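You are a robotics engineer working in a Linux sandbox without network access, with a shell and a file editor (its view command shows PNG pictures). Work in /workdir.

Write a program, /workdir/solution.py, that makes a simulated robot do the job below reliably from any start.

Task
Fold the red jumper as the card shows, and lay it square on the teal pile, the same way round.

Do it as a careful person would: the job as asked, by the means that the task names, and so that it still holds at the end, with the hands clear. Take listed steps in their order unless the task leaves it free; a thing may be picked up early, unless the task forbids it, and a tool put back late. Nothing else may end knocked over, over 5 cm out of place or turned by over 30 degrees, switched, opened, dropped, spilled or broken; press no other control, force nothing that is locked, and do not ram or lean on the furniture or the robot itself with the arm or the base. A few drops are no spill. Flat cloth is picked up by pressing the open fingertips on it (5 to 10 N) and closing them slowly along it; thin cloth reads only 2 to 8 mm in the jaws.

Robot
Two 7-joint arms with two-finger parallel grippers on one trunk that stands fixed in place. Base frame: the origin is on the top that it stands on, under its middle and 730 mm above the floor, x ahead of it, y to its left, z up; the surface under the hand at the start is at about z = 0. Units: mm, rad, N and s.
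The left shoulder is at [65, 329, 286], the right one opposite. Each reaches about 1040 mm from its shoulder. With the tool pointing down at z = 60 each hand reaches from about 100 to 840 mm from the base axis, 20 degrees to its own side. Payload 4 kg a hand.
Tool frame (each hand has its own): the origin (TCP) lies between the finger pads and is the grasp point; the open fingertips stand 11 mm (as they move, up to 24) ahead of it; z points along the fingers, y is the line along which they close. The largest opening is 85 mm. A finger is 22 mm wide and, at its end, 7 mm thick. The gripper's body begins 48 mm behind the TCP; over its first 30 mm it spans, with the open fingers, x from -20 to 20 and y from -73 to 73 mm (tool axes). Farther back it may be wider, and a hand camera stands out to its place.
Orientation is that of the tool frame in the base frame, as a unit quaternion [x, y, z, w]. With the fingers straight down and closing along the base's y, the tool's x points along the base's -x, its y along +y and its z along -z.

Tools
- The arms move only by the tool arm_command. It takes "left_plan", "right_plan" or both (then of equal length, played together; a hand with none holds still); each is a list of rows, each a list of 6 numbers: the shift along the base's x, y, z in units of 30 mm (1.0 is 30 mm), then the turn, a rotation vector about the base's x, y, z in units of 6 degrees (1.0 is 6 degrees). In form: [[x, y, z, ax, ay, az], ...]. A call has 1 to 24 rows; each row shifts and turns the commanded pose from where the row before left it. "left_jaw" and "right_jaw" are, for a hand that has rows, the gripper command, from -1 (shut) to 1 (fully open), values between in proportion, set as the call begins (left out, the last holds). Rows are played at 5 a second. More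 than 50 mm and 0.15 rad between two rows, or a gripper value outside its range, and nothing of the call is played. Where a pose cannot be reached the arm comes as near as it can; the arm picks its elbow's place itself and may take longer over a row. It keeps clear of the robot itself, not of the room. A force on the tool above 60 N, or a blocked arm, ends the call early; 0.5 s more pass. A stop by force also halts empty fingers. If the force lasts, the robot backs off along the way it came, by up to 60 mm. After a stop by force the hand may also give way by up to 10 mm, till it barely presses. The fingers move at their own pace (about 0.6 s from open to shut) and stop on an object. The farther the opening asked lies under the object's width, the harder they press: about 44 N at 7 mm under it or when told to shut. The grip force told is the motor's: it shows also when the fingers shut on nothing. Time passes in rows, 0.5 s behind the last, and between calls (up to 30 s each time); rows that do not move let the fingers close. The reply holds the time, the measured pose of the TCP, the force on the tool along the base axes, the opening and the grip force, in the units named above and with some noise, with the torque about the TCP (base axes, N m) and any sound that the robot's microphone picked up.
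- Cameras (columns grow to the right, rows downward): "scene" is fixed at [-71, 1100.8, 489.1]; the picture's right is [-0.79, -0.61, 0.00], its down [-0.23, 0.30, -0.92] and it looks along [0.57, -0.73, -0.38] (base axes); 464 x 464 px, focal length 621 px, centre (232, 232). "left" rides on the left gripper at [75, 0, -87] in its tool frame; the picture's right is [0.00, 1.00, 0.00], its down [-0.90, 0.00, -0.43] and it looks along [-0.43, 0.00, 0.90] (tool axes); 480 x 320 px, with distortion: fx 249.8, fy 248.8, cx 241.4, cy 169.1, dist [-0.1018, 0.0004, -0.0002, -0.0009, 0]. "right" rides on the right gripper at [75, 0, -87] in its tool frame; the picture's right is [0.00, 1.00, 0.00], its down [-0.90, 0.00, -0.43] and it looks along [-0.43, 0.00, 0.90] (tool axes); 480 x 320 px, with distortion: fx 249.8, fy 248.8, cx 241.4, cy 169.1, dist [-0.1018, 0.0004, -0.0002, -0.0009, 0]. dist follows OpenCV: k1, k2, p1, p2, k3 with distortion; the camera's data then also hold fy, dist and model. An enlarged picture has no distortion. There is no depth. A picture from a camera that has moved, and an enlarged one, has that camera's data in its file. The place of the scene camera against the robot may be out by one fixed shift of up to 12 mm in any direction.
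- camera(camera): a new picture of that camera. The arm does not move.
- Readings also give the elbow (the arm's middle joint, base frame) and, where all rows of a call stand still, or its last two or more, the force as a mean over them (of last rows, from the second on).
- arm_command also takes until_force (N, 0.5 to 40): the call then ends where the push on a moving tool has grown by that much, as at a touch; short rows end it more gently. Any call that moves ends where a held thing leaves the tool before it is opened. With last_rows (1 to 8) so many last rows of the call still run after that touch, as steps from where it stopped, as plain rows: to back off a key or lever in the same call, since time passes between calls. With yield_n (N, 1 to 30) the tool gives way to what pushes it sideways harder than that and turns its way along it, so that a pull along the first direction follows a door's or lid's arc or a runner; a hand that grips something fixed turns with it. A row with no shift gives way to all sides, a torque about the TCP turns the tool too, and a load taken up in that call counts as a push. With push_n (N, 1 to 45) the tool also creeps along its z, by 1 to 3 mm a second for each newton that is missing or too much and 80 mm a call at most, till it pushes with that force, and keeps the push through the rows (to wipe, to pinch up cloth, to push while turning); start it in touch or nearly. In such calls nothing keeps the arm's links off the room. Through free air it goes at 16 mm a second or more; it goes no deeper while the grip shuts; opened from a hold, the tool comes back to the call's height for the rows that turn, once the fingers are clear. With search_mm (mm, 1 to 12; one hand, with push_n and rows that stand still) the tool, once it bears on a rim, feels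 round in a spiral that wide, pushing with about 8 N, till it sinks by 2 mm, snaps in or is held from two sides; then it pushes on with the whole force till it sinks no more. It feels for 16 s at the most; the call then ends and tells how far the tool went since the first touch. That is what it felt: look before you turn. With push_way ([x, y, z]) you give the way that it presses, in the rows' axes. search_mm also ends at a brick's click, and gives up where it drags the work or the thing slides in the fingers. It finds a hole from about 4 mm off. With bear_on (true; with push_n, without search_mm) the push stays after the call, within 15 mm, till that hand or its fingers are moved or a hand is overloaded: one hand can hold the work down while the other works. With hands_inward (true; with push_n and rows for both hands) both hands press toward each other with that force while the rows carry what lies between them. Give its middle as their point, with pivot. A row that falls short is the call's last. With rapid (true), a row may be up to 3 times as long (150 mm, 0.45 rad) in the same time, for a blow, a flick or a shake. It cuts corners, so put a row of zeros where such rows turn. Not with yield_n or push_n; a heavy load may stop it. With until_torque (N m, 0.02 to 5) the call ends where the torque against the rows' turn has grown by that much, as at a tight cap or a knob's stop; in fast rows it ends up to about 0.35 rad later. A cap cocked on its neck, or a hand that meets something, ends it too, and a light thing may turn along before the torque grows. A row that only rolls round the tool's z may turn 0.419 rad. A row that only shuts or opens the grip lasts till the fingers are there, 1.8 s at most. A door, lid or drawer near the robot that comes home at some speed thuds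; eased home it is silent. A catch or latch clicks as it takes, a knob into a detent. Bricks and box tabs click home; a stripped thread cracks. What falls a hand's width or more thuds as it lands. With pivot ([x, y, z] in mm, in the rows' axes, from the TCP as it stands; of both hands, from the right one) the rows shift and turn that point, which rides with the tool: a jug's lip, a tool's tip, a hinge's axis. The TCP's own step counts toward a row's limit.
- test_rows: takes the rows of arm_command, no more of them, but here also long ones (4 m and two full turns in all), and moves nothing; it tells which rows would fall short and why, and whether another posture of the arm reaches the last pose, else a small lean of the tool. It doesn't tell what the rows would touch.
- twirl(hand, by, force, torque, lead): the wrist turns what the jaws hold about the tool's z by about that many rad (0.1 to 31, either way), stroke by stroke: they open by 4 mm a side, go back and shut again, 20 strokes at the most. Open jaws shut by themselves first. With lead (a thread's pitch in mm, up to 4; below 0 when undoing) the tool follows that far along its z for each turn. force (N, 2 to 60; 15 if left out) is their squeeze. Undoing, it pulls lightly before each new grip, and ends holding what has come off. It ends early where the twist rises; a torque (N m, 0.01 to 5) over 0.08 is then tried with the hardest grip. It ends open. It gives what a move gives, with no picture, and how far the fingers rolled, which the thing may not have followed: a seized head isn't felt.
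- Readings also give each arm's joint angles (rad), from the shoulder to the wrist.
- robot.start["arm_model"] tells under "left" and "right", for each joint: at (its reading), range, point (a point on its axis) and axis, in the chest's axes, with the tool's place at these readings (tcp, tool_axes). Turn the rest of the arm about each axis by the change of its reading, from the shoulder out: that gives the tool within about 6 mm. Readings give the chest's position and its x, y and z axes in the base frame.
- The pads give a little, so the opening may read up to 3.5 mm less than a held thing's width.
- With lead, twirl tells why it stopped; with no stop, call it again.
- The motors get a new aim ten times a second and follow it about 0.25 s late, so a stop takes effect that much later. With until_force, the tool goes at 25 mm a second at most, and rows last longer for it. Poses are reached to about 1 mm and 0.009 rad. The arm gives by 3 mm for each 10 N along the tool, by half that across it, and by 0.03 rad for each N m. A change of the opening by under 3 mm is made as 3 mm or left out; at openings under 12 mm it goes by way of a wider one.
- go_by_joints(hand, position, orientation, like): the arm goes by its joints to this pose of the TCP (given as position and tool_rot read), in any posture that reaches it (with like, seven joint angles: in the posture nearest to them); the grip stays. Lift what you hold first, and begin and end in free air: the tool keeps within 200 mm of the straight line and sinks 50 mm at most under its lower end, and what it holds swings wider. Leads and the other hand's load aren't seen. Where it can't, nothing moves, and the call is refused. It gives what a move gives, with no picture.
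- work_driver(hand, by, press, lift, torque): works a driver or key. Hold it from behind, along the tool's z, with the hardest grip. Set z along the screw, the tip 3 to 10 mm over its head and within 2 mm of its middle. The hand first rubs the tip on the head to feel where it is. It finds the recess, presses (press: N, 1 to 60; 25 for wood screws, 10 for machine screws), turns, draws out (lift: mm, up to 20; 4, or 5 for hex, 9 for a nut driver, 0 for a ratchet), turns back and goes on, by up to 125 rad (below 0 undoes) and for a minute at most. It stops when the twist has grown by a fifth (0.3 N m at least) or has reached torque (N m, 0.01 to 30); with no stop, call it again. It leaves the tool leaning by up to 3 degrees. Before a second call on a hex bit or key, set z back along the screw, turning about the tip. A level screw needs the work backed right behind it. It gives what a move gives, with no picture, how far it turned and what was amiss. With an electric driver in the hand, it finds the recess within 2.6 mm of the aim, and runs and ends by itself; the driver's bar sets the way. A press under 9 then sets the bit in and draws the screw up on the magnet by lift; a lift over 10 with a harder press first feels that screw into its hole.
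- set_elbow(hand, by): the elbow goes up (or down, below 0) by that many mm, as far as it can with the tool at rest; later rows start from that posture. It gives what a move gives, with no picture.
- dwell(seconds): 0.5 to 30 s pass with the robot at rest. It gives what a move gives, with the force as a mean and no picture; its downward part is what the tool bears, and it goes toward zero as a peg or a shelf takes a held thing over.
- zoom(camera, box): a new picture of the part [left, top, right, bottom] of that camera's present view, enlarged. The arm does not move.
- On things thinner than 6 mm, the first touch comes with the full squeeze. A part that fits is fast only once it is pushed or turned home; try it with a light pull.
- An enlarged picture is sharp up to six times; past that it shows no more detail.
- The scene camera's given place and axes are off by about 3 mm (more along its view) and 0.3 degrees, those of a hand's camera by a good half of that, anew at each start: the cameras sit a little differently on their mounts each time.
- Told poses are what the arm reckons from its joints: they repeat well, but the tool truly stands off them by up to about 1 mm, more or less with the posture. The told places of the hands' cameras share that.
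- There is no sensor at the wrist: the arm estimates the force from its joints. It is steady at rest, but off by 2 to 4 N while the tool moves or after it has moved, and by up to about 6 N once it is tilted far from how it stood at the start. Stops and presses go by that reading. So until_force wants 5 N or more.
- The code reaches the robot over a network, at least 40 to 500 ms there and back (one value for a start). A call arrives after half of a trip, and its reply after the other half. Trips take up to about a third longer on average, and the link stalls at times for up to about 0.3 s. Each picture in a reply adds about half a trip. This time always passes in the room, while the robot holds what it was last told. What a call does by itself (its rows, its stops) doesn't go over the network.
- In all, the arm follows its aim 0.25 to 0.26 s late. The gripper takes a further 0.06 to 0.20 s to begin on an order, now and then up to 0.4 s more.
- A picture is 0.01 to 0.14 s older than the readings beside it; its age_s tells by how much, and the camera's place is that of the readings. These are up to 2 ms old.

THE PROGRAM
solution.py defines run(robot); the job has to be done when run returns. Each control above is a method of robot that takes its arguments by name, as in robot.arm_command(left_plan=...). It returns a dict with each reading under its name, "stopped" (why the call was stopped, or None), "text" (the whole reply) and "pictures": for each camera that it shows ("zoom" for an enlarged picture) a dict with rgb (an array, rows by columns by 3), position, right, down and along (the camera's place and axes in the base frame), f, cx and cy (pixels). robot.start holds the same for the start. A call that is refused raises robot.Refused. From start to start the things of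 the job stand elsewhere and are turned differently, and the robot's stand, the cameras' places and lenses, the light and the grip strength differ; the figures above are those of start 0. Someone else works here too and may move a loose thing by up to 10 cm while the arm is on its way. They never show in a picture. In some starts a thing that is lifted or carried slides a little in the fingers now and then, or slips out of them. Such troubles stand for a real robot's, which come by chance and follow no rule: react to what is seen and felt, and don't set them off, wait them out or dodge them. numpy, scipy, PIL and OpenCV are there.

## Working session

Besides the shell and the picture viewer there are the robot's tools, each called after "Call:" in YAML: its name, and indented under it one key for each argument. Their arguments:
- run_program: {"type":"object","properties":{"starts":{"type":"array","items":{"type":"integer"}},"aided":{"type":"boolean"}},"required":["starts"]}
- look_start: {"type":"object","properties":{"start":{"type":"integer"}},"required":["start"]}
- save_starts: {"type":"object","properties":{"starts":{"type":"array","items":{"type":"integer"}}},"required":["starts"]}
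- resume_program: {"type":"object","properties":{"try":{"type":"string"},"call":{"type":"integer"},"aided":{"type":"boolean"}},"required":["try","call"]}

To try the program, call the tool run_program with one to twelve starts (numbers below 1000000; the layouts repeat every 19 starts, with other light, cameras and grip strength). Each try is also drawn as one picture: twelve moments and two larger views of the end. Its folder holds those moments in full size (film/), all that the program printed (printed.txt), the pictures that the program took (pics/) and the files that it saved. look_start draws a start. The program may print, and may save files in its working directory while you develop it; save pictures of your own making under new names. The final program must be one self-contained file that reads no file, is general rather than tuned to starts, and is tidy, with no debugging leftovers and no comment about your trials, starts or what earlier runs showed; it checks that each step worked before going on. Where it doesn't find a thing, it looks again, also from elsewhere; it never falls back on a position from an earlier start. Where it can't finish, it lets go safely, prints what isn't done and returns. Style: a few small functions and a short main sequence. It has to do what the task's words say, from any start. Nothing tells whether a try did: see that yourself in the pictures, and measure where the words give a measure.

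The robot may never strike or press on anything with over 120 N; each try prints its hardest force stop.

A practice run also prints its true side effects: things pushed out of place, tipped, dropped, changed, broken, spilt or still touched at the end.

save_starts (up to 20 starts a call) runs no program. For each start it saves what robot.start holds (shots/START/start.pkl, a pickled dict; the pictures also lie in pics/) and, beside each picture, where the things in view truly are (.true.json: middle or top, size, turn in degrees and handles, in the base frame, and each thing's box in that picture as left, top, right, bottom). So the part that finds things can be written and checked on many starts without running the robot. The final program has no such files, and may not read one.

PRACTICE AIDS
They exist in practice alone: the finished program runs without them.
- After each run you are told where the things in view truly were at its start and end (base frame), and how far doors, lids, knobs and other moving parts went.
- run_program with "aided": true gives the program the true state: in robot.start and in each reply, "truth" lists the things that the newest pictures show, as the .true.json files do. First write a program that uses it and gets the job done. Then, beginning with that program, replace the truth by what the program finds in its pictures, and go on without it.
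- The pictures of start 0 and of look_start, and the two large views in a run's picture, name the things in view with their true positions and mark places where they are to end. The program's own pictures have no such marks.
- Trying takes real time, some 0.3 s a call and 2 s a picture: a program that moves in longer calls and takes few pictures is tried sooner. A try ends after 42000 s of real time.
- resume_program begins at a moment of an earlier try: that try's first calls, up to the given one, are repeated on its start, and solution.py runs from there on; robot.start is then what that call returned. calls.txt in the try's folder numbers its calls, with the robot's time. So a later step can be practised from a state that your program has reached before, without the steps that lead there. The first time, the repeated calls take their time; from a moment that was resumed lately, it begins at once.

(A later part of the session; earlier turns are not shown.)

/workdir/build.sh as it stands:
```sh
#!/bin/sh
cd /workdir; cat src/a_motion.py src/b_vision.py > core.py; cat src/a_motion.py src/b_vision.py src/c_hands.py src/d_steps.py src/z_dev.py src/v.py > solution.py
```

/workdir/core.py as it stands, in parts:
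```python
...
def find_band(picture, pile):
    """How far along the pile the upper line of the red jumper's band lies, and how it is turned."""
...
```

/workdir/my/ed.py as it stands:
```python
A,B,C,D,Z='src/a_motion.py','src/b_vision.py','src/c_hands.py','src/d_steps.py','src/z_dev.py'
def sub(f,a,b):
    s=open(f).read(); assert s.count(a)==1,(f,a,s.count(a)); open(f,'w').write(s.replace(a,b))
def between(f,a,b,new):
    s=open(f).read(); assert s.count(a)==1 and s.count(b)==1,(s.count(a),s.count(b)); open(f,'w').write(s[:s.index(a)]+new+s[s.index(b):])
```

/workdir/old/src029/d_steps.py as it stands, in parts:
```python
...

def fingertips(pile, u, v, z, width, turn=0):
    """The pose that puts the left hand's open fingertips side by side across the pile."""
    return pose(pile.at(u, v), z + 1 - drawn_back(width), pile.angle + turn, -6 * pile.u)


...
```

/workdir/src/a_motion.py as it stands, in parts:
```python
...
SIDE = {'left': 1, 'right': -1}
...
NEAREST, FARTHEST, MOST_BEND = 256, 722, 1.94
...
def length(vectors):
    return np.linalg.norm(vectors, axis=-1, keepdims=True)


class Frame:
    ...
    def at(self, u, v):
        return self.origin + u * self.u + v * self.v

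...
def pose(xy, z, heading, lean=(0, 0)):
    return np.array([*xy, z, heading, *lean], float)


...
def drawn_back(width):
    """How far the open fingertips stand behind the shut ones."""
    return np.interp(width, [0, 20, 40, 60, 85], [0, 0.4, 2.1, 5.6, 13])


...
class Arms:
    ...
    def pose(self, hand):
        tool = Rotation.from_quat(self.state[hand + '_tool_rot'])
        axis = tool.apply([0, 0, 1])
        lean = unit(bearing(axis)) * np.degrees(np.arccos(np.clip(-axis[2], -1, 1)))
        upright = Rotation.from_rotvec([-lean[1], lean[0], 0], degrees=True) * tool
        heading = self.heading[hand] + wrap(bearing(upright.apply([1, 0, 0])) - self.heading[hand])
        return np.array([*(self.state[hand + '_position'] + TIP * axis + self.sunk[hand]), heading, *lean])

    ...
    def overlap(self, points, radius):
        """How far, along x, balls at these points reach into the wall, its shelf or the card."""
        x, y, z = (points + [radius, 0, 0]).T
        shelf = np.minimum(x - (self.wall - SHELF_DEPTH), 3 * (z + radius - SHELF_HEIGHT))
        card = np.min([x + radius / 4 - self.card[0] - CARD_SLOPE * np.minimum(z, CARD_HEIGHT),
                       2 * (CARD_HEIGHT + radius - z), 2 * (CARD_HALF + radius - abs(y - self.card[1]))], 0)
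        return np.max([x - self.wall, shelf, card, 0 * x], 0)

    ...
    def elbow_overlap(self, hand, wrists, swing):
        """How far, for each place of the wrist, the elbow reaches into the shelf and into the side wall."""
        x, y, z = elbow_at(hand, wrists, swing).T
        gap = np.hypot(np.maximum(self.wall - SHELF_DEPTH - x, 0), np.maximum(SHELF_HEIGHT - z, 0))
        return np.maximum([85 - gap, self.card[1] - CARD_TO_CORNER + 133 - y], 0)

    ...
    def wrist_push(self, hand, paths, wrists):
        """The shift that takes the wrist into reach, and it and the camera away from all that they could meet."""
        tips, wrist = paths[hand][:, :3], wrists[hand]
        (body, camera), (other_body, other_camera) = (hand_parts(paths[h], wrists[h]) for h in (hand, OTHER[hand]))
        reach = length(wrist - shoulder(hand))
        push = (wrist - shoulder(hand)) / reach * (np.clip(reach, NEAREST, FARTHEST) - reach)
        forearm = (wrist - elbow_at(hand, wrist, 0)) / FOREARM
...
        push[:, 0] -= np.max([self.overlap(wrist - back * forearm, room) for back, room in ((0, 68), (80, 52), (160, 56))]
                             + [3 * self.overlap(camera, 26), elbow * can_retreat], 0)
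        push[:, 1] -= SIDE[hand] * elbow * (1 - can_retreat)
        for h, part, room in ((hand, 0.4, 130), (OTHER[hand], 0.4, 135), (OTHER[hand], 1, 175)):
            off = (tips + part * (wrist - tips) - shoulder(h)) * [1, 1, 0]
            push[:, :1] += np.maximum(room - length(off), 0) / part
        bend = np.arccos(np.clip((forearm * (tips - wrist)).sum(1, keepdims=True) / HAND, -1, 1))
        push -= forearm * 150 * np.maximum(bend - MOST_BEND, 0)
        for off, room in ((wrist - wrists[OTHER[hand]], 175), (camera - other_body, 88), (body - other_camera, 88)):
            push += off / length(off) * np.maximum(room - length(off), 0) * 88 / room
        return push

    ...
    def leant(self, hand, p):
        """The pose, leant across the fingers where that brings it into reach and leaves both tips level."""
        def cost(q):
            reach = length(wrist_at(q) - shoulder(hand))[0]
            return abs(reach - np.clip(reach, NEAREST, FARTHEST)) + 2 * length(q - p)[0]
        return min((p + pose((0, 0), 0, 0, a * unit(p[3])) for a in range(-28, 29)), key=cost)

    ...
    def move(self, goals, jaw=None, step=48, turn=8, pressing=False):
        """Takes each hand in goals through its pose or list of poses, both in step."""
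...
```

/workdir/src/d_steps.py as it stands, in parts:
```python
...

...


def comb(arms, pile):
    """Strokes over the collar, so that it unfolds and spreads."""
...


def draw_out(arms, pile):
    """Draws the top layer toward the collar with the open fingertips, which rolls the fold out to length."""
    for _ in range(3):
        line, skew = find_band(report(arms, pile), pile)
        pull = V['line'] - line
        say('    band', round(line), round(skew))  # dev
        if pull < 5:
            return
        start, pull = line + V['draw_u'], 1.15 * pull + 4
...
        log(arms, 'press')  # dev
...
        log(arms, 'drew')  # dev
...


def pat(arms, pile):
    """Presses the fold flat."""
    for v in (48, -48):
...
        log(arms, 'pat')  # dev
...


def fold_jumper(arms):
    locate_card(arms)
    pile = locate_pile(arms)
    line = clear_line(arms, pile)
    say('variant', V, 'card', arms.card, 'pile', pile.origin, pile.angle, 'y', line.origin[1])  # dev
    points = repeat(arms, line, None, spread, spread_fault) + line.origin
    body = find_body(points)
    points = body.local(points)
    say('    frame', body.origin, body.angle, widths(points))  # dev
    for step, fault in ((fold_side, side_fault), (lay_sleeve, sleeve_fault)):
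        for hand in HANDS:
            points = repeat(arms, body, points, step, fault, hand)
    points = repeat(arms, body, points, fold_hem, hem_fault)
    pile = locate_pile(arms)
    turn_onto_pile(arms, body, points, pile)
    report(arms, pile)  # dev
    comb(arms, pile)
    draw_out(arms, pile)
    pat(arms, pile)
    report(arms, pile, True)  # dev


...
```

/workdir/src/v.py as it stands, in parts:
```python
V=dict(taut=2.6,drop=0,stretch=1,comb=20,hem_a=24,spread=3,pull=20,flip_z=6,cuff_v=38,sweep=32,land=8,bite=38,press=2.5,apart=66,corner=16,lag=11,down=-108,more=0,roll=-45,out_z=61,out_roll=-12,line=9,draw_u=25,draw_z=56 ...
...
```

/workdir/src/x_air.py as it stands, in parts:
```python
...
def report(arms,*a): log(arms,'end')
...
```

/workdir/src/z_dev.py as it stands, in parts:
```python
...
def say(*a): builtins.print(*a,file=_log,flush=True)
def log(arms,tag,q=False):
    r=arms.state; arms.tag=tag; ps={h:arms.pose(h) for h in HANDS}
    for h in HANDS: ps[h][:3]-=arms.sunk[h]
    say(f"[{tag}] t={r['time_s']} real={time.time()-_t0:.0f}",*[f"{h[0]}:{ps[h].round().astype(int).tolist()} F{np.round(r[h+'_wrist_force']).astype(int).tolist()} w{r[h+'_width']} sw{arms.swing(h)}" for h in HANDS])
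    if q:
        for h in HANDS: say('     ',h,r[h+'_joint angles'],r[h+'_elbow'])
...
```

```bash
cd /workdir && cat > /tmp/e.py <<'E'
import sys; sys.path.insert(0,'my')
from ed import *
sub(A,"""        elbow, can_retreat = 2 * self.elbow_overlap(hand, wrist, -22)[0], np.clip((reach[:, 0] - NEAREST - 20) / 40, 0, 1)
""","""        elbow = 2 * np.min([self.elbow_overlap(hand, wrist, swing)[0] for swing in (-22, 22)], 0)
        can_retreat = np.clip((reach[:, 0] - NEAREST - 20) / 40, 0, 1)
""")
between(D,"def fingertips(pile, u, v, z, width, turn=0):","def fold_jumper",'''def stroke(arms, pile, way, width, **manner):
    """Takes the left hand's open fingertips, side by side across the pile, through (u, v, z, turn)."""
    poses = [pose(pile.at(u, v), z + 1 - drawn_back(width), pile.angle + turn, -6 * pile.u) for u, v, z, turn in way]
    arms.move({'left': [arms.leant('left', p) for p in poses]}, jaw=width, **manner)


def comb(arms, pile):
    """Strokes over the collar, so that it unfolds and spreads."""
    stroke(arms, pile, [(u, 0, z, 0) for u, z in ((V['comb'], 140), (V['comb'], 67), (40, 66))], 44, step=30)
    stroke(arms, pile, [(u, 0, z, 0) for u, z in ((50, 63), (60, 62), (90, 62), (90, 140))], 85, step=30)


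def draw_out(arms, pile):
    """Draws the top layer toward the collar with the open fingertips, which rolls the fold out to length."""
    for _ in range(3):
        line, skew = find_band(report(arms, pile), pile)
        pull = V['line'] - line
        say('    band', round(line), round(skew))  # dev
        if pull < 5:
            return
        start, pull = line + V['draw_u'], 1.15 * pull + 4
        stroke(arms, pile, [(start, 0, z, np.clip(skew, -pull, pull)) for z in (150, V['draw_z'], V['draw_z'])], 85, pressing=True)
        log(arms, 'press')  # dev
        stroke(arms, pile, [(start + pull, 0, V['draw_z'], 0)], 85, step=12, pressing=True)
        log(arms, 'drew')  # dev
        stroke(arms, pile, [(start + pull, 0, 140, 0)], 85)


def pat(arms, pile):
    """Presses the fold flat."""
    for v in (48, -48):
        above, on = (V['pat_u'], v, 130, 0), (V['pat_u'], v, V['pat_z'] + 2, 0)
        stroke(arms, pile, [above], 48)
        stroke(arms, pile, [on, on], 48, step=25)
        log(arms, 'pat')  # dev
        stroke(arms, pile, [above], 48)


''')
E
python3 /tmp/e.py && ./build.sh && Q=1 START=17 python3 my/dry.py 7 2>&1 | cut -c1-200 | tail -32; TRACE=2000 H=left START=17 python3 my/dry.py 7 2>&1 | sed -n '/fold_hem fault/,$p' | cut -c1-170 | awk 'NR%2==0 || /\[[a-z]/' | head -90
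```

```text
    fold_side left fault -5.0 30:87/-121 55:87/-177 100:245/-265 160:211/-336 220:87/-143 280:87/-137 340:87/-133 ends -2 354
   KIN left [384. 120. 194.] [384. 120. 504.] 443 [ 0.42  0.32 -0.21  1.88  0.08  0.95 -0.66] gap 333 ['shelf 163 51']
    elbow left 4 -> -18 [475. -79. 452.] drift [3.]
    elbow right 6 -> -12 [ 264. -182.  332.] drift [1.]
   KIN left [ 505. -137.   25.] [ 464. -169.  331.] 644 [ 1.14  1.15  0.65  1.02 -0.47  1.1  -0.62] gap 123 []
    elbow left -33 -> -39 [462.  28. 360.] drift [19.]
    elbow left -28 -> -45 [462.  84. 311.] drift [15.]
   KIN left [505. -82.  70.] [463. -31. 373.] 548 [ 1.23  1.01  0.97  1.48 -1.07  0.98  0.  ] gap 72 []
   KIN right [ 232. -170.  194.] [ 232. -170.  504.] 320 [ 2.    0.68  1.92  2.29 -0.69  1.22 -1.29] gap 115 []
    fold_side right fault -5.0 30:87/-87 55:87/-87 100:245/-245 160:211/-209 220:87/-87 280:87/-87 340:87/-87 ends -2 354
    elbow left 2 -> -33 [312. 283. 333.] drift [-0.]
    lay_sleeve left fault -39.0 30:87/-87 55:87/-87 100:87/-245 160:87/-209 220:87/-87 280:87/-87 340:87/-87 ends -2 354
    elbow right 3 -> -24 [ 312. -281.  332.] drift [-5.]
    elbow right -25 -> -33 [ 310. -285.  333.] drift [2.]
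    lay_sleeve right fault -39.0 30:87/-87 55:87/-87 100:87/-87 160:87/-87 220:87/-87 280:87/-87 340:87/-87 ends -2 354
    elbow left 1 -> -12 [412. 107. 456.] drift [-1.]
    elbow right -1 -> -12 [ 381. -125.  446.] drift [-5.]
   KIN left [515.  56. 165.] [497. 110. 470.] 523 [ 0.86  0.64  0.63  1.58 -0.62  0.99 -1.59] gap 168 ['shelf 119 45']
    elbow left -23 -> -33 [497. 110. 382.] drift [1.]
    elbow right -20 -> -30 [ 491. -130.  383.] drift [-3.]
    fold_hem fault -39.0 30:89/-89 55:89/-89 100:89/-89 160:89/-89 ends -2 184
    elbow left -3 -> -15 [205. 126. 340.] drift [6.]
    elbow left -18 -> -12 [309. 636. 431.] drift [-13.]
    elbow left -17 -> -12 [383. 643. 370.] drift [-10.]
    elbow left -16 -> -18 [419. 650. 324.] drift [-5.]
   KIN left [171. 557. 162.] [344. 639. 406.] 437 [-0.45  0.6   0.55  1.9   0.04  1.3  -0.71] gap 196 ['shelf 69 59']
    elbow left -20 -> -51 [419. 654. 314.] drift [-1.]
    elbow left -48 -> -12 [324. 641. 384.] drift [7.]
   KIN left [233. 565.  91.] [375. 649. 354.] 453 [-0.58  0.71  0.32  1.84 -0.03  1.15 -0.8 ] gap 201 ['shelf 54 54']
    band -20 8
    band 7 0
rows 692
528 left [232. 161. 210.] [219. 124. 518.] [ 65. 322. 707.] 0 [ 0.95  0.02  0.04  2.2   0.13  0.99 -2.52] 155
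532 left [225. 333. 274.] [158. 281. 573.] [-77. 470. 659.] 12 [ 0.79 -0.48  0.16  2.33  0.36  1.24 -2.32] 189
536 left [219. 436. 312.] [122. 378. 600.] [-181.  301.  630.] 24 [-0.12 -0.61  0.17  2.27  0.21  1.12 -1.35] 222
540 left [217. 332. 269.] [155. 295. 570.] [-129.  399.  656.] 0 [ 0.35 -0.5  -0.    2.34  0.2   1.15 -1.99] 193
544 left [215. 228. 226.] [188. 212. 535.] [-31. 370. 695.] -6 [ 0.41 -0.24 -0.25  2.34  0.04  1.   -2.25] 172
548 left [204. 118. 187.] [191. 118. 497.] [ 69. 317. 707.] 0 [ 0.95  0.04 -0.07  2.27  0.05  0.82 -2.62] 188
552 left [184.  55. 107.] [146.  55. 414.] [108. 208. 686.] 2 [ 1.19  0.32 -0.09  2.3   0.3   0.51 -3.11] 223
556 left [184.  55.  21.] [146.  55. 329.] [112. 103. 637.] -3 [1.34 0.58 0.1  2.38 0.39 0.16 3.07] 228
[gather 54] t=0.0 real=17 l:[187, 55, -3, 90, 7, 0] F[0, 0, 0] w54.0 sw-3 r:[214, -170, 170, 90, 0, 0] F[0, 0, 0] w40.0 sw0
[gather 41] t=0.0 real=17 l:[193, 55, 0, 90, 9, 0] F[0, 0, 0] w41.0 sw-6 r:[214, -170, 170, 90, 0, 0] F[0, 0, 0] w40.0 sw0
[gather 28] t=0.0 real=17 l:[200, 55, 0, 90, 11, 0] F[0, 0, 0] w28.0 sw-8 r:[214, -170, 170, 90, 0, 0] F[0, 0, 0] w40.0 sw0
[gather 14] t=0.0 real=17 l:[207, 55, 0, 90, 11, 0] F[0, 0, 0] w13.999999999999998 sw-8 r:[214, -170, 170, 90, 0, 0] F[0, 0, 0] w40.0 sw0
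560 left [210.  55.  22.] [162.  55. 328.] [111. 100. 635.] -6 [ 1.35  0.59  0.18  2.36  0.33  0.15 -3.1 ] 226
[gather 0] t=0.0 real=18 l:[214, 55, -1, 90, 9, 0] F[0, 0, 0] w7 sw-6 r:[214, -170, 170, 90, 0, 0] F[0, 0, 0] w40.0 sw0
[gathered] t=0.0 real=18 l:[214, 55, 9, 90, 7, 0] F[0, 0, 0] w7 sw-3 r:[214, -170, 170, 90, 0, 0] F[0, 0, 0] w40.0 sw0
562 left [211.  58.  34.] [173.  99. 339.] [ 54.  87. 630.] -21 [ 1.59  0.62  0.65  2.47 -1.65  0.32 -1.01] 260
[gather 54] t=0.0 real=18 l:[214, 55, 14, 90, 2, -12] F[0, 0, 0] w7 sw-22 r:[187, -75, -3, 90, 7, 0] F[0, 0, 0] w54.0 sw-3
[gather 41] t=0.0 real=18 l:[214, 55, 14, 90, 2, -12] F[0, 0, 0] w7 sw-22 r:[193, -75, 0, 90, 9, 0] F[0, 0, 0] w41.0 sw-7
[gather 28] t=0.0 real=19 l:[214, 55, 14, 90, 2, -12] F[0, 0, 0] w7 sw-22 r:[200, -75, 1, 90, 11, 1] F[0, 0, 0] w28.0 sw-13
[gather 14] t=0.0 real=19 l:[214, 55, 14, 90, 2, -12] F[0, 0, 0] w7 sw-22 r:[207, -75, 0, 90, 12, 2] F[0, 0, 0] w13.999999999999998 sw-20
[gather 0] t=0.0 real=19 l:[214, 55, 14, 90, 2, -12] F[0, 0, 0] w7 sw-22 r:[214, -75, -1, 90, 10, 3] F[0, 0, 0] w7 sw-22
[gathered] t=0.0 real=19 l:[214, 55, 14, 90, 2, -12] F[0, 0, 0] w7 sw-22 r:[214, -75, 10, 90, 8, 4] F[0, 0, 0] w7 sw-22
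580 left [242.  61. 107.] [242. 125. 410.] [ 57. 142. 663.] -24 [ 1.59  0.46  0.98  2.35 -1.03  0.65 -1.38] 199
584 left [294.  61. 200.] [294. 125. 503.] [ 42. 186. 681.] -23 [ 1.69  0.35  1.24  2.09 -0.66  0.94 -1.66] 115
[lifted] t=0.0 real=20 l:[294, 56, 237, 90, 3, -12] F[0, 0, 0] w7 sw-20 r:[294, -76, 237, 90, 3, 10] F[0, 0, 0] w7 sw-18
590 left [275. 154. 266.] [263. 219. 569.] [-24. 254. 692.] -20 [-0.74 -0.27 -0.97  2.14 -0.47  1.11 -1.63] 90
594 left [252. 279. 273.] [246. 343. 576.] [-30. 243. 688.] -15 [-0.77 -0.3  -0.5   2.21 -0.36  1.27 -1.21] 103
598 left [213. 402. 277.] [207. 466. 580.] [  3. 259. 697.] -2 [-0.89 -0.22 -0.11  2.17 -0.19  1.33 -0.81] 139
602 left [169. 525. 280.] [161. 589. 583.] [ 55. 321. 707.] 0 [-1.1  -0.02  0.09  2.   -0.1   1.35 -0.46] 184
606 left [110. 550. 267.] [102. 614. 570.] [ 62. 335. 707.] 0 [-1.22  0.01  0.21  2.01 -0.06  1.32 -0.25] 245
610 left [ 71. 545. 256.] [ 63. 609. 559.] [ 61. 332. 707.] 0 [-1.32  0.01  0.25  2.06 -0.03  1.29 -0.12] 282
[over] t=0.0 real=21 l:[71, 540, 232, 97, 1, -12] F[0, 0, 0] w7 sw0 r:[87, 409, 229, 101, -50, 18] F[0, 0, 0] w7 sw-30
612 left [ 85. 547. 220.] [105. 614. 522.] [ 71. 362. 706.] -1 [-1.24  0.08  0.19  2.12  0.02  1.17 -0.28] 250
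614 left [107. 550. 208.] [169. 622. 503.] [175. 369. 689.] -18 [-0.33  0.29  1.09  2.09 -0.1   1.18 -0.21] 169
614 left [107. 550. 208.] [169. 622. 503.] [144. 375. 696.] -12 [-0.49  0.23  0.85  2.09 -0.03  1.17 -0.32] 187
    elbow left -17 -> -12 [383. 643. 370.] drift [-10.]
618 left [157. 556. 173.] [309. 636. 431.] [242. 425. 654.] -16 [-0.48  0.51  0.56  1.95  0.04  1.25 -0.66] 85
   KIN left [171. 557. 162.] [344. 639. 406.] 437 [-0.45  0.6   0.55  1.9   0.04  1.3  -0.71] gap 196 ['shelf 69 59']
    elbow left -20 -> -51 [419. 654. 314.] drift [-1.]
622 left [219. 563. 103.] [419. 650. 324.] [433. 376. 476.] -52 [-0.12  1.1   1.09  1.74 -0.4   1.44 -0.32] 132
[placed] t=0.0 real=23 l:[212, 558, 70, 98, -39, -18] F[0, 0, 0] w7 sw-52 r:[224, 426, 71, 89, -34, 23] F[0, 0, 0] w7 sw-37
624 left [227. 565.  91.] [419. 654. 318.] [434. 381. 473.] -52 [-0.14  1.11  1.07  1.73 -0.43  1.43 -0.32] 135
    elbow left -48 -> -12 [324. 641. 384.] drift [7.]
   KIN left [233. 565.  91.] [375. 649. 354.] 453 [-0.58  0.71  0.32  1.84 -0.03  1.15 -0.8 ] gap 201 ['shelf 54 54']
630 left [268. 570.  88.] [324. 641. 384.] [238. 477. 638.] -8 [-0.69  0.58  0.25  1.96 -0.17  0.92 -0.65] 91
632 left [268. 569. 148.] [316. 640. 446.] [222. 432. 661.] -12 [-0.56  0.47  0.44  1.91 -0.21  1.09 -0.58] 91
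636 left [235. 554. 210.] [264. 598. 516.] [138. 375. 697.] -7 [-0.52  0.21  0.47  2.   -0.11  1.13 -0.6 ] 119
640 left [192. 533. 253.] [198. 542. 563.] [  4. 338. 703.] 10 [ 0.15 -0.13  1.02  2.11  0.12  1.14 -0.77] 153
644 left [189. 518. 236.] [198. 520. 546.] [-11. 343. 701.] 12 [ 0.18 -0.17  0.97  2.19  0.18  1.08 -0.48] 159
648 left [199. 506. 199.] [219. 509. 508.] [ 63. 322. 707.] -1 [-1.93 -0.02 -1.07  2.26  0.03  0.94  0.19] 160
652 left [208. 494. 162.] [241. 498. 470.] [105. 339. 705.] -4 [-0.19  0.11  0.61  2.33  0.01  0.81  0.67] 159
656 left [228. 496.  88.] [260. 500. 396.] [201. 378. 680.] -10 [-0.33  0.36  0.47  2.4  -0.2   0.51  0.84] 125
660 left [278. 502.  74.] [310. 506. 382.] [240. 384. 663.] -11 [-0.29  0.46  0.42  2.28 -0.25  0.53  0.78] 89
    band -20 8
666 left [194. 492. 115.] [228. 497. 423.] [146. 366. 697.] -6 [-0.4   0.22  0.45  2.43 -0.04  0.59  0.61] 165
[press] t=0.0 real=25 l:[191, 492, 45, 15, -7, -1] F[0, 0, 0] w85.0 sw-8 r:[234, 58, 220, 45, 0, 0] F[0, 0, 0] w28.0 sw-50
670 left [212. 494.  68.] [247. 499. 376.] [223. 389. 670.] -12 [-0.35  0.42  0.49  2.45 -0.31  0.42  0.92] 116
[drew] t=0.0 real=25 l:[228, 496, 45, 7, -6, -1] F[0, 0, 0] w85.0 sw-12 r:[234, 58, 220, 45, 0, 0] F[0, 0, 0] w28.0 sw-50
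    band 7 0
678 left [128. 532. 128.] [162. 536. 436.] [129. 368. 700.] -8 [-0.51  0.19  0.69  2.43 -0.04  0.62  1.1 ] 202
[pat] t=0.0 real=25 l:[126, 532, 58, 7, -7, -1] F[0, 0, 0] w48.0 sw-12 r:[234, 58, 220, 45, 0, 0] F[0, 0, 0] w28.0 sw-50
684 left [133. 501. 151.] [179. 506. 458.] [ 80. 342. 706.] -2 [-0.55  0.06  0.45  2.43  0.13  0.76  0.77] 209
688 left [146. 438. 104.] [257. 454. 393.] [182. 372. 687.] -5 [-0.33  0.31  0.28  2.49  0.13  0.69  0.38] 138
[pat] t=0.0 real=25 l:[137, 437, 58, 7, -24, -3] F[0, 0, 0] w48.0 sw-7 r:[234, 58, 220, 45, 0, 0] F[0, 0, 0] w28.0 sw-50
692 left [143. 437. 151.] [217. 447. 452.] [ 78. 328. 707.] -2 [0.1  0.04 0.76 2.49 0.13 0.84 0.44] 186
```

```bash
cd /workdir && cat > /tmp/e.py <<'E'
import sys; sys.path.insert(0,'my')
from ed import *
between(A,"        elbow = 2 * np.min([self.elbow_overlap","        for h, part, room in","""        inward, outward = (2 * self.elbow_overlap(hand, wrist, swing)[0] for swing in (-22, 22))
        can_retreat = np.clip((reach[:, 0] - NEAREST - 20) / 40, 0, 1)
        push[:, 0] -= np.max([self.overlap(wrist - back * forearm, room) for back, room in ((0, 68), (80, 52), (160, 56))]
                             + [3 * self.overlap(camera, 26), inward * can_retreat], 0)
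        push[:, 1] -= SIDE[hand] * np.minimum(inward, outward) * (1 - can_retreat)
""")
E
python3 /tmp/e.py && ./build.sh && START=17 python3 my/dry.py 7 2>&1 | cut -c1-200 | tail -22;  Q=1 START=17 python3 my/dry.py 0 1 2 5 6 9 10 13 14 17 2>&1 | grep -v 'elbow\|fault\|band\|variant\|tips\|frame\|hem' | cut -c1-200; sed -n '/^def gather/,/^def turn_onto/p' src/d_steps.py
```

```text
[gather 41] t=0.0 real=17 l:[193, 55, 0, 90, 9, 0] F[0, 0, 0] w41.0 sw-6 r:[214, -170, 170, 90, 0, 0] F[0, 0, 0] w40.0 sw0
[gather 28] t=0.0 real=17 l:[200, 55, 0, 90, 11, 0] F[0, 0, 0] w28.0 sw-8 r:[214, -170, 170, 90, 0, 0] F[0, 0, 0] w40.0 sw0
[gather 14] t=0.0 real=17 l:[207, 55, 0, 90, 11, 0] F[0, 0, 0] w13.999999999999998 sw-8 r:[214, -170, 170, 90, 0, 0] F[0, 0, 0] w40.0 sw0
[gather 0] t=0.0 real=17 l:[214, 55, -1, 90, 9, 0] F[0, 0, 0] w7 sw-6 r:[214, -170, 170, 90, 0, 0] F[0, 0, 0] w40.0 sw0
[gathered] t=0.0 real=18 l:[214, 55, 9, 90, 7, 0] F[0, 0, 0] w7 sw-3 r:[214, -170, 170, 90, 0, 0] F[0, 0, 0] w40.0 sw0
    elbow left -3 -> -15 [205. 126. 340.] drift [6.]
[gather 54] t=0.0 real=18 l:[214, 55, 14, 90, 2, -12] F[0, 0, 0] w7 sw-22 r:[187, -75, -3, 90, 7, 0] F[0, 0, 0] w54.0 sw-3
[gather 41] t=0.0 real=18 l:[214, 55, 14, 90, 2, -12] F[0, 0, 0] w7 sw-22 r:[193, -75, 0, 90, 9, 0] F[0, 0, 0] w41.0 sw-7
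[gather 28] t=0.0 real=18 l:[214, 55, 14, 90, 2, -12] F[0, 0, 0] w7 sw-22 r:[200, -75, 1, 90, 11, 1] F[0, 0, 0] w28.0 sw-13
[gather 14] t=0.0 real=19 l:[214, 55, 14, 90, 2, -12] F[0, 0, 0] w7 sw-22 r:[207, -75, 0, 90, 12, 2] F[0, 0, 0] w13.999999999999998 sw-20
[gather 0] t=0.0 real=19 l:[214, 55, 14, 90, 2, -12] F[0, 0, 0] w7 sw-22 r:[214, -75, -1, 90, 10, 3] F[0, 0, 0] w7 sw-22
[gathered] t=0.0 real=19 l:[214, 55, 14, 90, 2, -12] F[0, 0, 0] w7 sw-22 r:[214, -75, 10, 90, 8, 4] F[0, 0, 0] w7 sw-22
[lifted] t=0.0 real=20 l:[294, 56, 237, 90, 3, -12] F[0, 0, 0] w7 sw-20 r:[294, -76, 237, 90, 3, 10] F[0, 0, 0] w7 sw-18
[over] t=0.0 real=21 l:[71, 540, 232, 97, 1, -12] F[0, 0, 0] w7 sw0 r:[87, 409, 229, 101, -50, 18] F[0, 0, 0] w7 sw-30
[placed] t=0.0 real=23 l:[210, 557, 68, 105, -3, -22] F[0, 0, 0] w7 sw0 r:[224, 426, 71, 89, -34, 23] F[0, 0, 0] w7 sw-37
    band -20 8
[press] t=0.0 real=24 l:[191, 492, 45, 15, -7, -1] F[0, 0, 0] w85.0 sw0 r:[234, 58, 220, 45, 0, 0] F[0, 0, 0] w28.0 sw-50
[drew] t=0.0 real=25 l:[228, 496, 44, 7, -5, -1] F[0, 0, 0] w85.0 sw2 r:[234, 58, 220, 45, 0, 0] F[0, 0, 0] w28.0 sw-50
    band 7 0
[pat] t=0.0 real=25 l:[126, 532, 58, 7, -7, -1] F[0, 0, 0] w48.0 sw-2 r:[234, 58, 220, 45, 0, 0] F[0, 0, 0] w28.0 sw-50
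[pat] t=0.0 real=25 l:[137, 437, 58, 7, -24, -3] F[0, 0, 0] w48.0 sw3 r:[234, 58, 220, 45, 0, 0] F[0, 0, 0] w28.0 sw-50
rows 694
===== 0
   KIN left [300. 686. 119.] [493. 801. 332.] 642 [-1.16  1.21 -0.87  1.03  0.74  2.04 -1.47] gap 262 []
rows 675
===== 1
rows 675
===== 2
rows 679
===== 5
rows 676
===== 6
rows 673
===== 9
rows 674
===== 10
   KIN left [279. 149.  65.] [271. 139. 374.] 298 [ 1.33  0.55  0.8   2.36 -0.78  0.51  0.1 ] gap 120 []
   KIN left [553. -69.  25.] [ 515. -101.  331.] 628 [ 1.09  1.16  0.81  1.1  -0.65  1.09 -0.37] gap 113 []
   KIN left [450. 136. 179.] [457. 164. 488.] 475 [-0.11  0.52 -0.75  1.76  0.31  0.98 -2.31] gap 222 ['shelf 125 50']
rows 690
===== 13
rows 671
===== 14
rows 680
===== 17
rows 678
def gather(arms, packet, hand, width):
    """Pins the packet with one finger and scrapes all its layers up to it with the other."""
    def fingers(opening, tilt, press):
        grip = pose(packet.at(-opening / 2, 65 * SIDE[hand]), 0, packet.angle + 90, tilt * packet.u)
        return arms.touching({hand: arms.leant(hand, grip)}, opening, press)[hand]
    arms.move({hand: [shifted(fingers(width, 7, 0), z=z) for z in (150, 50)]}, jaw=width)
    snap(arms, hand)  # dev
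    for again in range(2):
        if again:
            width += 10
            for opening, tilt in ((20, -8), (width, -12)):
                arms.move({hand: fingers(opening, tilt, -6)}, jaw=opening, step=25, pressing=True)
        for opening, tilt in ((width, 7), (width - 13, 9), (width - 26, 11), (14, 11), (0, 9)):
            arms.move({hand: fingers(opening, tilt, V['press'])}, jaw=opening, step=25, pressing=True)
            log(arms, f'gather {opening}'); opening in (width, width - 26) and snap(arms, hand)  # dev
        arms.move({hand: fingers(0, 7, -8)})
        log(arms, 'gathered'); snap(arms, hand)  # dev
        if arms.width(hand) > ALL_LAYERS:
            return


def take_packet(arms, packet, width):
    """Pinches all layers at the collar end, one hand after the other so that each can stand upright."""
    grips = {h: pose(packet.at(0, 65 * k), 0, packet.angle + 90, 7 * packet.u) for h, k in SIDE.items()}
    second, first = sorted(HANDS, key=lambda h: length(grips[h][:2] - shoulder(h)[:2])[0])
    arms.move({h: pose((arms.wall - 380, packet.origin[1] + 160 * k), 170, 90 if k > 0 else 0) for h, k in SIDE.items()})
    arms.unwind('right', 90)
    arms.unwind('left')
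    gather(arms, packet, first, width)
    lean = arms.leant(second, shifted(grips[second], -width / 2 * packet.u))[4:] - 20 * SIDE[first] * packet.v
    arms.move({first: pose(grips[first][:2], 14, packet.angle + 90, lean)})
    gather(arms, packet, second, width)
    check_held(arms, HANDS)


def turn_onto_pile(arms, body, points, pile):
```

```bash
cd /workdir && cp -r src old/src030 && python3 -c "import ast;ast.parse(open('solution.py').read())"
```

```text
(no output)
```

Call:
run_program:
  starts: [533,552,541,546,564,539,558,561,543,537,568,563]
  aided: true

```text
start 533: the program ran to its end; ended at 434 s after 231 calls; force stops 0; side effects: none; picture: runs/030_start533/film.png
truly, at the start (base frame, mm): red jumper middle [493.0, 283.0, 24.0], its own corners (two of the hem, then the upper outer ends) [[519.0, 377.0, 5.0], [569.0, 186.0, 3.0], [512.0, 238.0, 9.0], [438.0, 285.0, 3.0]], the middle of its top edge [561.0, 298.0, 1.0], 20% lying open; folded teal jumper middle [335.0, 649.0, 38.0], turned -54.0 degrees; folded teal jumper middle [338.0, 664.0, 13.0], turned -56.0 degrees; folding card middle [609.0, 670.0, 133.0], turned -90.0 degrees
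truly, at the end (base frame, mm): red jumper middle [316.0, 641.0, 66.0], its own corners (two of the hem, then the upper outer ends) [[305.0, 600.0, 72.0], [291.0, 635.0, 74.0], [388.0, 645.0, 61.0], [318.0, 726.0, 66.0]], the middle of its top edge [395.0, 708.0, 59.0], 22% lying open; folded teal jumper middle [336.0, 649.0, 38.0], turned -54.0 degrees; folded teal jumper middle [338.0, 664.0, 13.0], turned -56.0 degrees; folding card middle [609.0, 670.0, 133.0], turned -90.0 degrees

start 552: the program ran to its end; ended at 391 s after 213 calls; force stops 0; side effects: none; picture: runs/030_start552/film.png
truly, at the start (base frame, mm): red jumper middle [493.0, 283.0, 24.0], its own corners (two of the hem, then the upper outer ends) [[519.0, 377.0, 5.0], [569.0, 186.0, 3.0], [512.0, 237.0, 9.0], [439.0, 285.0, 3.0]], the middle of its top edge [561.0, 298.0, 1.0], 20% lying open; folded teal jumper middle [336.0, 649.0, 38.0], turned -54.0 degrees; folding card middle [610.0, 670.0, 133.0], turned -90.0 degrees; folded teal jumper middle [338.0, 664.0, 13.0], turned -56.0 degrees
truly, at the end (base frame, mm): red jumper middle [315.0, 639.0, 66.0], its own corners (two of the hem, then the upper outer ends) [[320.0, 571.0, 65.0], [302.0, 624.0, 71.0], [365.0, 668.0, 57.0], [331.0, 707.0, 59.0]], the middle of its top edge [393.0, 715.0, 54.0], 22% lying open; folded teal jumper middle [336.0, 649.0, 38.0], turned -54.0 degrees; folded teal jumper middle [338.0, 664.0, 13.0], turned -56.0 degrees; folding card middle [610.0, 670.0, 133.0], turned -90.0 degrees

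start 541: the program ran to its end; ended at 448 s after 226 calls; force stops 0; side effects: none; picture: runs/030_start541/film.png
truly, at the start (base frame, mm): red jumper middle [459.0, 272.0, 24.0], its own corners (two of the hem, then the upper outer ends) [[469.0, 369.0, 5.0], [550.0, 189.0, 3.0], [485.0, 230.0, 9.0], [404.0, 265.0, 3.0]], the middle of its top edge [524.0, 298.0, 1.0], 20% lying open; folded teal jumper middle [330.0, 678.0, 38.0], turned -81.0 degrees; folded teal jumper middle [333.0, 694.0, 13.0], turned -84.0 degrees; folding card middle [610.0, 702.0, 133.0], turned -90.0 degrees
truly, at the end (base frame, mm): red jumper middle [315.0, 680.0, 68.0], its own corners (two of the hem, then the upper outer ends) [[300.0, 626.0, 73.0], [302.0, 702.0, 59.0], [379.0, 673.0, 58.0], [337.0, 716.0, 65.0]], the middle of its top edge [414.0, 710.0, 58.0], 20% lying open; folded teal jumper middle [331.0, 678.0, 38.0], turned -81.0 degrees; folded teal jumper middle [333.0, 694.0, 13.0], turned -84.0 degrees; folding card middle [610.0, 702.0, 133.0], turned -90.0 degrees

start 546: the program ran to its end; ended at 408 s after 218 calls; force stops 3, the hardest at 101 N; side effects: none; picture: runs/030_start546/film.png
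truly, at the start (base frame, mm): red jumper middle [441.0, 191.0, 24.0], its own corners (two of the hem, then the upper outer ends) [[473.0, 283.0, 5.0], [511.0, 89.0, 3.0], [457.0, 144.0, 9.0], [387.0, 196.0, 3.0]], the middle of its top edge [510.0, 201.0, 1.0], 20% lying open; folded teal jumper middle [278.0, 641.0, 38.0], turned -123.0 degrees; folded teal jumper middle [285.0, 643.0, 13.0], turned -125.0 degrees; folding card middle [561.0, 670.0, 133.0], turned -88.0 degrees
truly, at the end (base frame, mm): red jumper middle [490.0, -15.0, 9.0], its own corners (two of the hem, then the upper outer ends) [[629.0, -50.0, 12.0], [549.0, 6.0, 6.0], [354.0, -63.0, 15.0], [367.0, 24.0, 18.0]], the middle of its top edge [301.0, -29.0, 2.0], 45% lying open
The jumper is not folded onto the pile: the step 'fold hem' did not work

start 564: the program ran to its end; ended at 432 s after 225 calls; force stops 0; side effects: none; picture: runs/030_start564/film.png
truly, at the start (base frame, mm): red jumper middle [481.0, 312.0, 24.0], its own corners (two of the hem, then the upper outer ends) [[479.0, 409.0, 5.0], [582.0, 241.0, 3.0], [512.0, 274.0, 9.0], [428.0, 298.0, 3.0]], the middle of its top edge [542.0, 346.0, 1.0], 20% lying open; folded teal jumper middle [328.0, 644.0, 38.0], turned -90.0 degrees; folding card middle [606.0, 684.0, 133.0], turned -88.0 degrees; folded teal jumper middle [335.0, 652.0, 13.0], turned -93.0 degrees
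truly, at the end (base frame, mm): red jumper middle [300.0, 642.0, 66.0], its own corners (two of the hem, then the upper outer ends) [[277.0, 590.0, 75.0], [283.0, 625.0, 78.0], [350.0, 620.0, 61.0], [352.0, 695.0, 60.0]], the middle of its top edge [407.0, 643.0, 58.0], 21% lying open; folded teal jumper middle [329.0, 644.0, 38.0], turned -90.0 degrees; folded teal jumper middle [336.0, 652.0, 13.0], turned -93.0 degrees; folding card middle [606.0, 684.0, 133.0], turned -88.0 degrees

start 539: the program ran to its end; ended at 480 s after 227 calls; force stops 0; side effects: none; picture: runs/030_start539/film.png
truly, at the start (base frame, mm): red jumper middle [355.0, 73.0, 24.0], its own corners (two of the hem, then the upper outer ends) [[355.0, 171.0, 5.0], [455.0, -1.0, 3.0], [386.0, 34.0, 9.0], [302.0, 60.0, 3.0]], the middle of its top edge [417.0, 106.0, 1.0], 20% lying open; folding card middle [459.0, 474.0, 133.0], turned -92.0 degrees; folded teal jumper middle [186.0, 491.0, 38.0], turned -83.0 degrees; folded teal jumper middle [189.0, 505.0, 13.0], turned -85.0 degrees
truly, at the end (base frame, mm): red jumper middle [385.0, -45.0, 7.0], its own corners (two of the hem, then the upper outer ends) [[313.0, 271.0, 16.0], [379.0, -267.0, 11.0], [299.0, -197.0, 1.0], [290.0, 96.0, 2.0]], the middle of its top edge [222.0, -57.0, 2.0], 67% lying open; folded teal jumper middle [186.0, 491.0, 38.0], turned -83.0 degrees
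The jumper is not folded onto the pile: the step 'lay sleeve' did not work

start 558: the program ran to its end; ended at 452 s after 238 calls; force stops 0; side effects: none; picture: runs/030_start558/film.png
truly, at the start (base frame, mm): red jumper middle [355.0, 73.0, 24.0], its own corners (two of the hem, then the upper outer ends) [[355.0, 171.0, 5.0], [455.0, -1.0, 3.0], [386.0, 34.0, 9.0], [302.0, 60.0, 3.0]], the middle of its top edge [417.0, 106.0, 1.0], 20% lying open; folding card middle [459.0, 474.0, 133.0], turned -92.0 degrees; folded teal jumper middle [186.0, 491.0, 38.0], turned -83.0 degrees; folded teal jumper middle [189.0, 505.0, 13.0], turned -85.0 degrees
truly, at the end (base frame, mm): red jumper middle [259.0, 14.0, 10.0], its own corners (two of the hem, then the upper outer ends) [[302.0, 316.0, 27.0], [333.0, -316.0, 4.0], [201.0, -158.0, 1.0], [211.0, 158.0, 13.0]], the middle of its top edge [156.0, 3.0, 2.0], 44% lying open; folded teal jumper middle [186.0, 491.0, 38.0], turned -83.0 degrees; folded teal jumper middle [189.0, 505.0, 13.0], turned -85.0 degrees; folding card middle [459.0, 474.0, 133.0], turned -92.0 degrees
The jumper is not folded onto the pile: the step 'spread' did not work

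start 561: the program ran to its end; ended at 361 s after 180 calls; force stops 0; side effects: pressed on ledge with the arm or base; picture: runs/030_start561/film.png
truly, at the start (base frame, mm): red jumper middle [417.0, 257.0, 24.0], its own corners (two of the hem, then the upper outer ends) [[463.0, 343.0, 5.0], [471.0, 146.0, 3.0], [426.0, 208.0, 9.0], [364.0, 271.0, 3.0]], the middle of its top edge [487.0, 257.0, 1.0], 20% lying open; folded teal jumper middle [229.0, 645.0, 38.0], turned -122.0 degrees; folded teal jumper middle [236.0, 647.0, 13.0], turned -125.0 degrees; folding card middle [509.0, 670.0, 133.0], turned -90.0 degrees
truly, at the end (base frame, mm): red jumper middle [402.0, -5.0, 6.0], its own corners (two of the hem, then the upper outer ends) [[364.0, 325.0, 25.0], [420.0, -235.0, 11.0], [285.0, -88.0, 17.0], [298.0, 118.0, 1.0]], the middle of its top edge [241.0, -30.0, 2.0], 69% lying open
The jumper is not folded onto the pile: a move ended 33 mm short (stopped in row 4 (left hand): the arm was blocked (upper arm on something outside); the commanded pose is now the measured one)

start 543: the program ran to its end; ended at 208 s after 84 calls; force stops 0; side effects: none; picture: runs/030_start543/film.png
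truly, at the start (base frame, mm): red jumper middle [429.0, -15.0, 24.0], its own corners (two of the hem, then the upper outer ends) [[421.0, 83.0, 5.0], [534.0, -79.0, 3.0], [462.0, -51.0, 9.0], [377.0, -32.0, 3.0]], the middle of its top edge [488.0, 23.0, 1.0], 20% lying open; folding card middle [607.0, 362.0, 133.0], turned -89.0 degrees; folded teal jumper middle [336.0, 388.0, 38.0], turned -93.0 degrees; folded teal jumper middle [344.0, 396.0, 13.0], turned -95.0 degrees
truly, at the end (base frame, mm): red jumper middle [348.0, 212.0, 18.0], its own corners (two of the hem, then the upper outer ends) [[359.0, 213.0, 37.0], [261.0, 89.0, 8.0], [336.0, 262.0, 17.0], [383.0, 149.0, 17.0]], the middle of its top edge [440.0, 255.0, 11.0], 25% lying open; folded teal jumper middle [336.0, 388.0, 38.0], turned -93.0 degrees; folded teal jumper middle [344.0, 396.0, 13.0], turned -95.0 degrees; folding card middle [607.0, 362.0, 133.0], turned -89.0 degrees
The jumper is not folded onto the pile: the step 'spread' did not work

start 537: the program ran to its end; ended at 377 s after 219 calls; force stops 0; side effects: none; picture: runs/030_start537/film.png
truly, at the start (base frame, mm): red jumper middle [423.0, -104.0, 24.0], its own corners (two of the hem, then the upper outer ends) [[455.0, -12.0, 5.0], [494.0, -206.0, 3.0], [439.0, -151.0, 9.0], [369.0, -99.0, 3.0]], the middle of its top edge [492.0, -93.0, 1.0], 20% lying open; folding card middle [557.0, 319.0, 133.0], turned -89.0 degrees; folded teal jumper middle [288.0, 343.0, 38.0], turned -71.0 degrees; folded teal jumper middle [289.0, 363.0, 13.0], turned -74.0 degrees
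truly, at the end (base frame, mm): red jumper middle [274.0, 329.0, 67.0], its own corners (two of the hem, then the upper outer ends) [[269.0, 299.0, 80.0], [248.0, 313.0, 67.0], [321.0, 324.0, 62.0], [277.0, 367.0, 60.0]], the middle of its top edge [363.0, 359.0, 57.0], 21% lying open; folded teal jumper middle [304.0, 347.0, 38.0], turned -71.0 degrees; folded teal jumper middle [304.0, 368.0, 13.0], turned -73.0 degrees; folding card middle [557.0, 319.0, 133.0], turned -89.0 degrees

start 568: the program ran to its end; ended at 397 s after 193 calls; force stops 0; side effects: none; picture: runs/030_start568/film.png
truly, at the start (base frame, mm): red jumper middle [502.0, 233.0, 24.0], its own corners (two of the hem, then the upper outer ends) [[504.0, 330.0, 5.0], [601.0, 158.0, 3.0], [532.0, 193.0, 9.0], [449.0, 221.0, 3.0]], the middle of its top edge [565.0, 265.0, 1.0], 20% lying open; folding card middle [610.0, 620.0, 133.0], turned -90.0 degrees; folded teal jumper middle [329.0, 684.0, 38.0], turned -115.0 degrees; folded teal jumper middle [333.0, 688.0, 13.0], turned -118.0 degrees
truly, at the end (base frame, mm): red jumper middle [296.0, 696.0, 66.0], its own corners (two of the hem, then the upper outer ends) [[260.0, 674.0, 76.0], [277.0, 711.0, 67.0], [325.0, 649.0, 65.0], [372.0, 707.0, 62.0]], the middle of its top edge [392.0, 632.0, 56.0], 22% lying open; folded teal jumper middle [334.0, 682.0, 38.0], turned -115.0 degrees; folded teal jumper middle [337.0, 685.0, 13.0], turned -117.0 degrees; folding card middle [610.0, 620.0, 133.0], turned -90.0 degrees

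start 563: the program ran to its end; ended at 416 s after 233 calls; force stops 0; side effects: none; picture: runs/030_start563/film.png
truly, at the start (base frame, mm): red jumper middle [394.0, -89.0, 24.0], its own corners (two of the hem, then the upper outer ends) [[406.0, 8.0, 5.0], [483.0, -174.0, 3.0], [419.0, -131.0, 9.0], [339.0, -95.0, 3.0]], the middle of its top edge [459.0, -64.0, 1.0], 20% lying open; folding card middle [555.0, 346.0, 133.0], turned -90.0 degrees; folded teal jumper middle [272.0, 388.0, 38.0], turned -111.0 degrees
truly, at the end (base frame, mm): red jumper middle [245.0, 410.0, 67.0], its own corners (two of the hem, then the upper outer ends) [[209.0, 350.0, 68.0], [246.0, 396.0, 74.0], [263.0, 380.0, 63.0], [306.0, 413.0, 66.0]], the middle of its top edge [346.0, 365.0, 56.0], 22% lying open; folded teal jumper middle [272.0, 388.0, 38.0], turned -111.0 degrees; folded teal jumper middle [276.0, 392.0, 13.0], turned -114.0 degrees; folding card middle [555.0, 346.0, 133.0], turned -90.0 degrees
```

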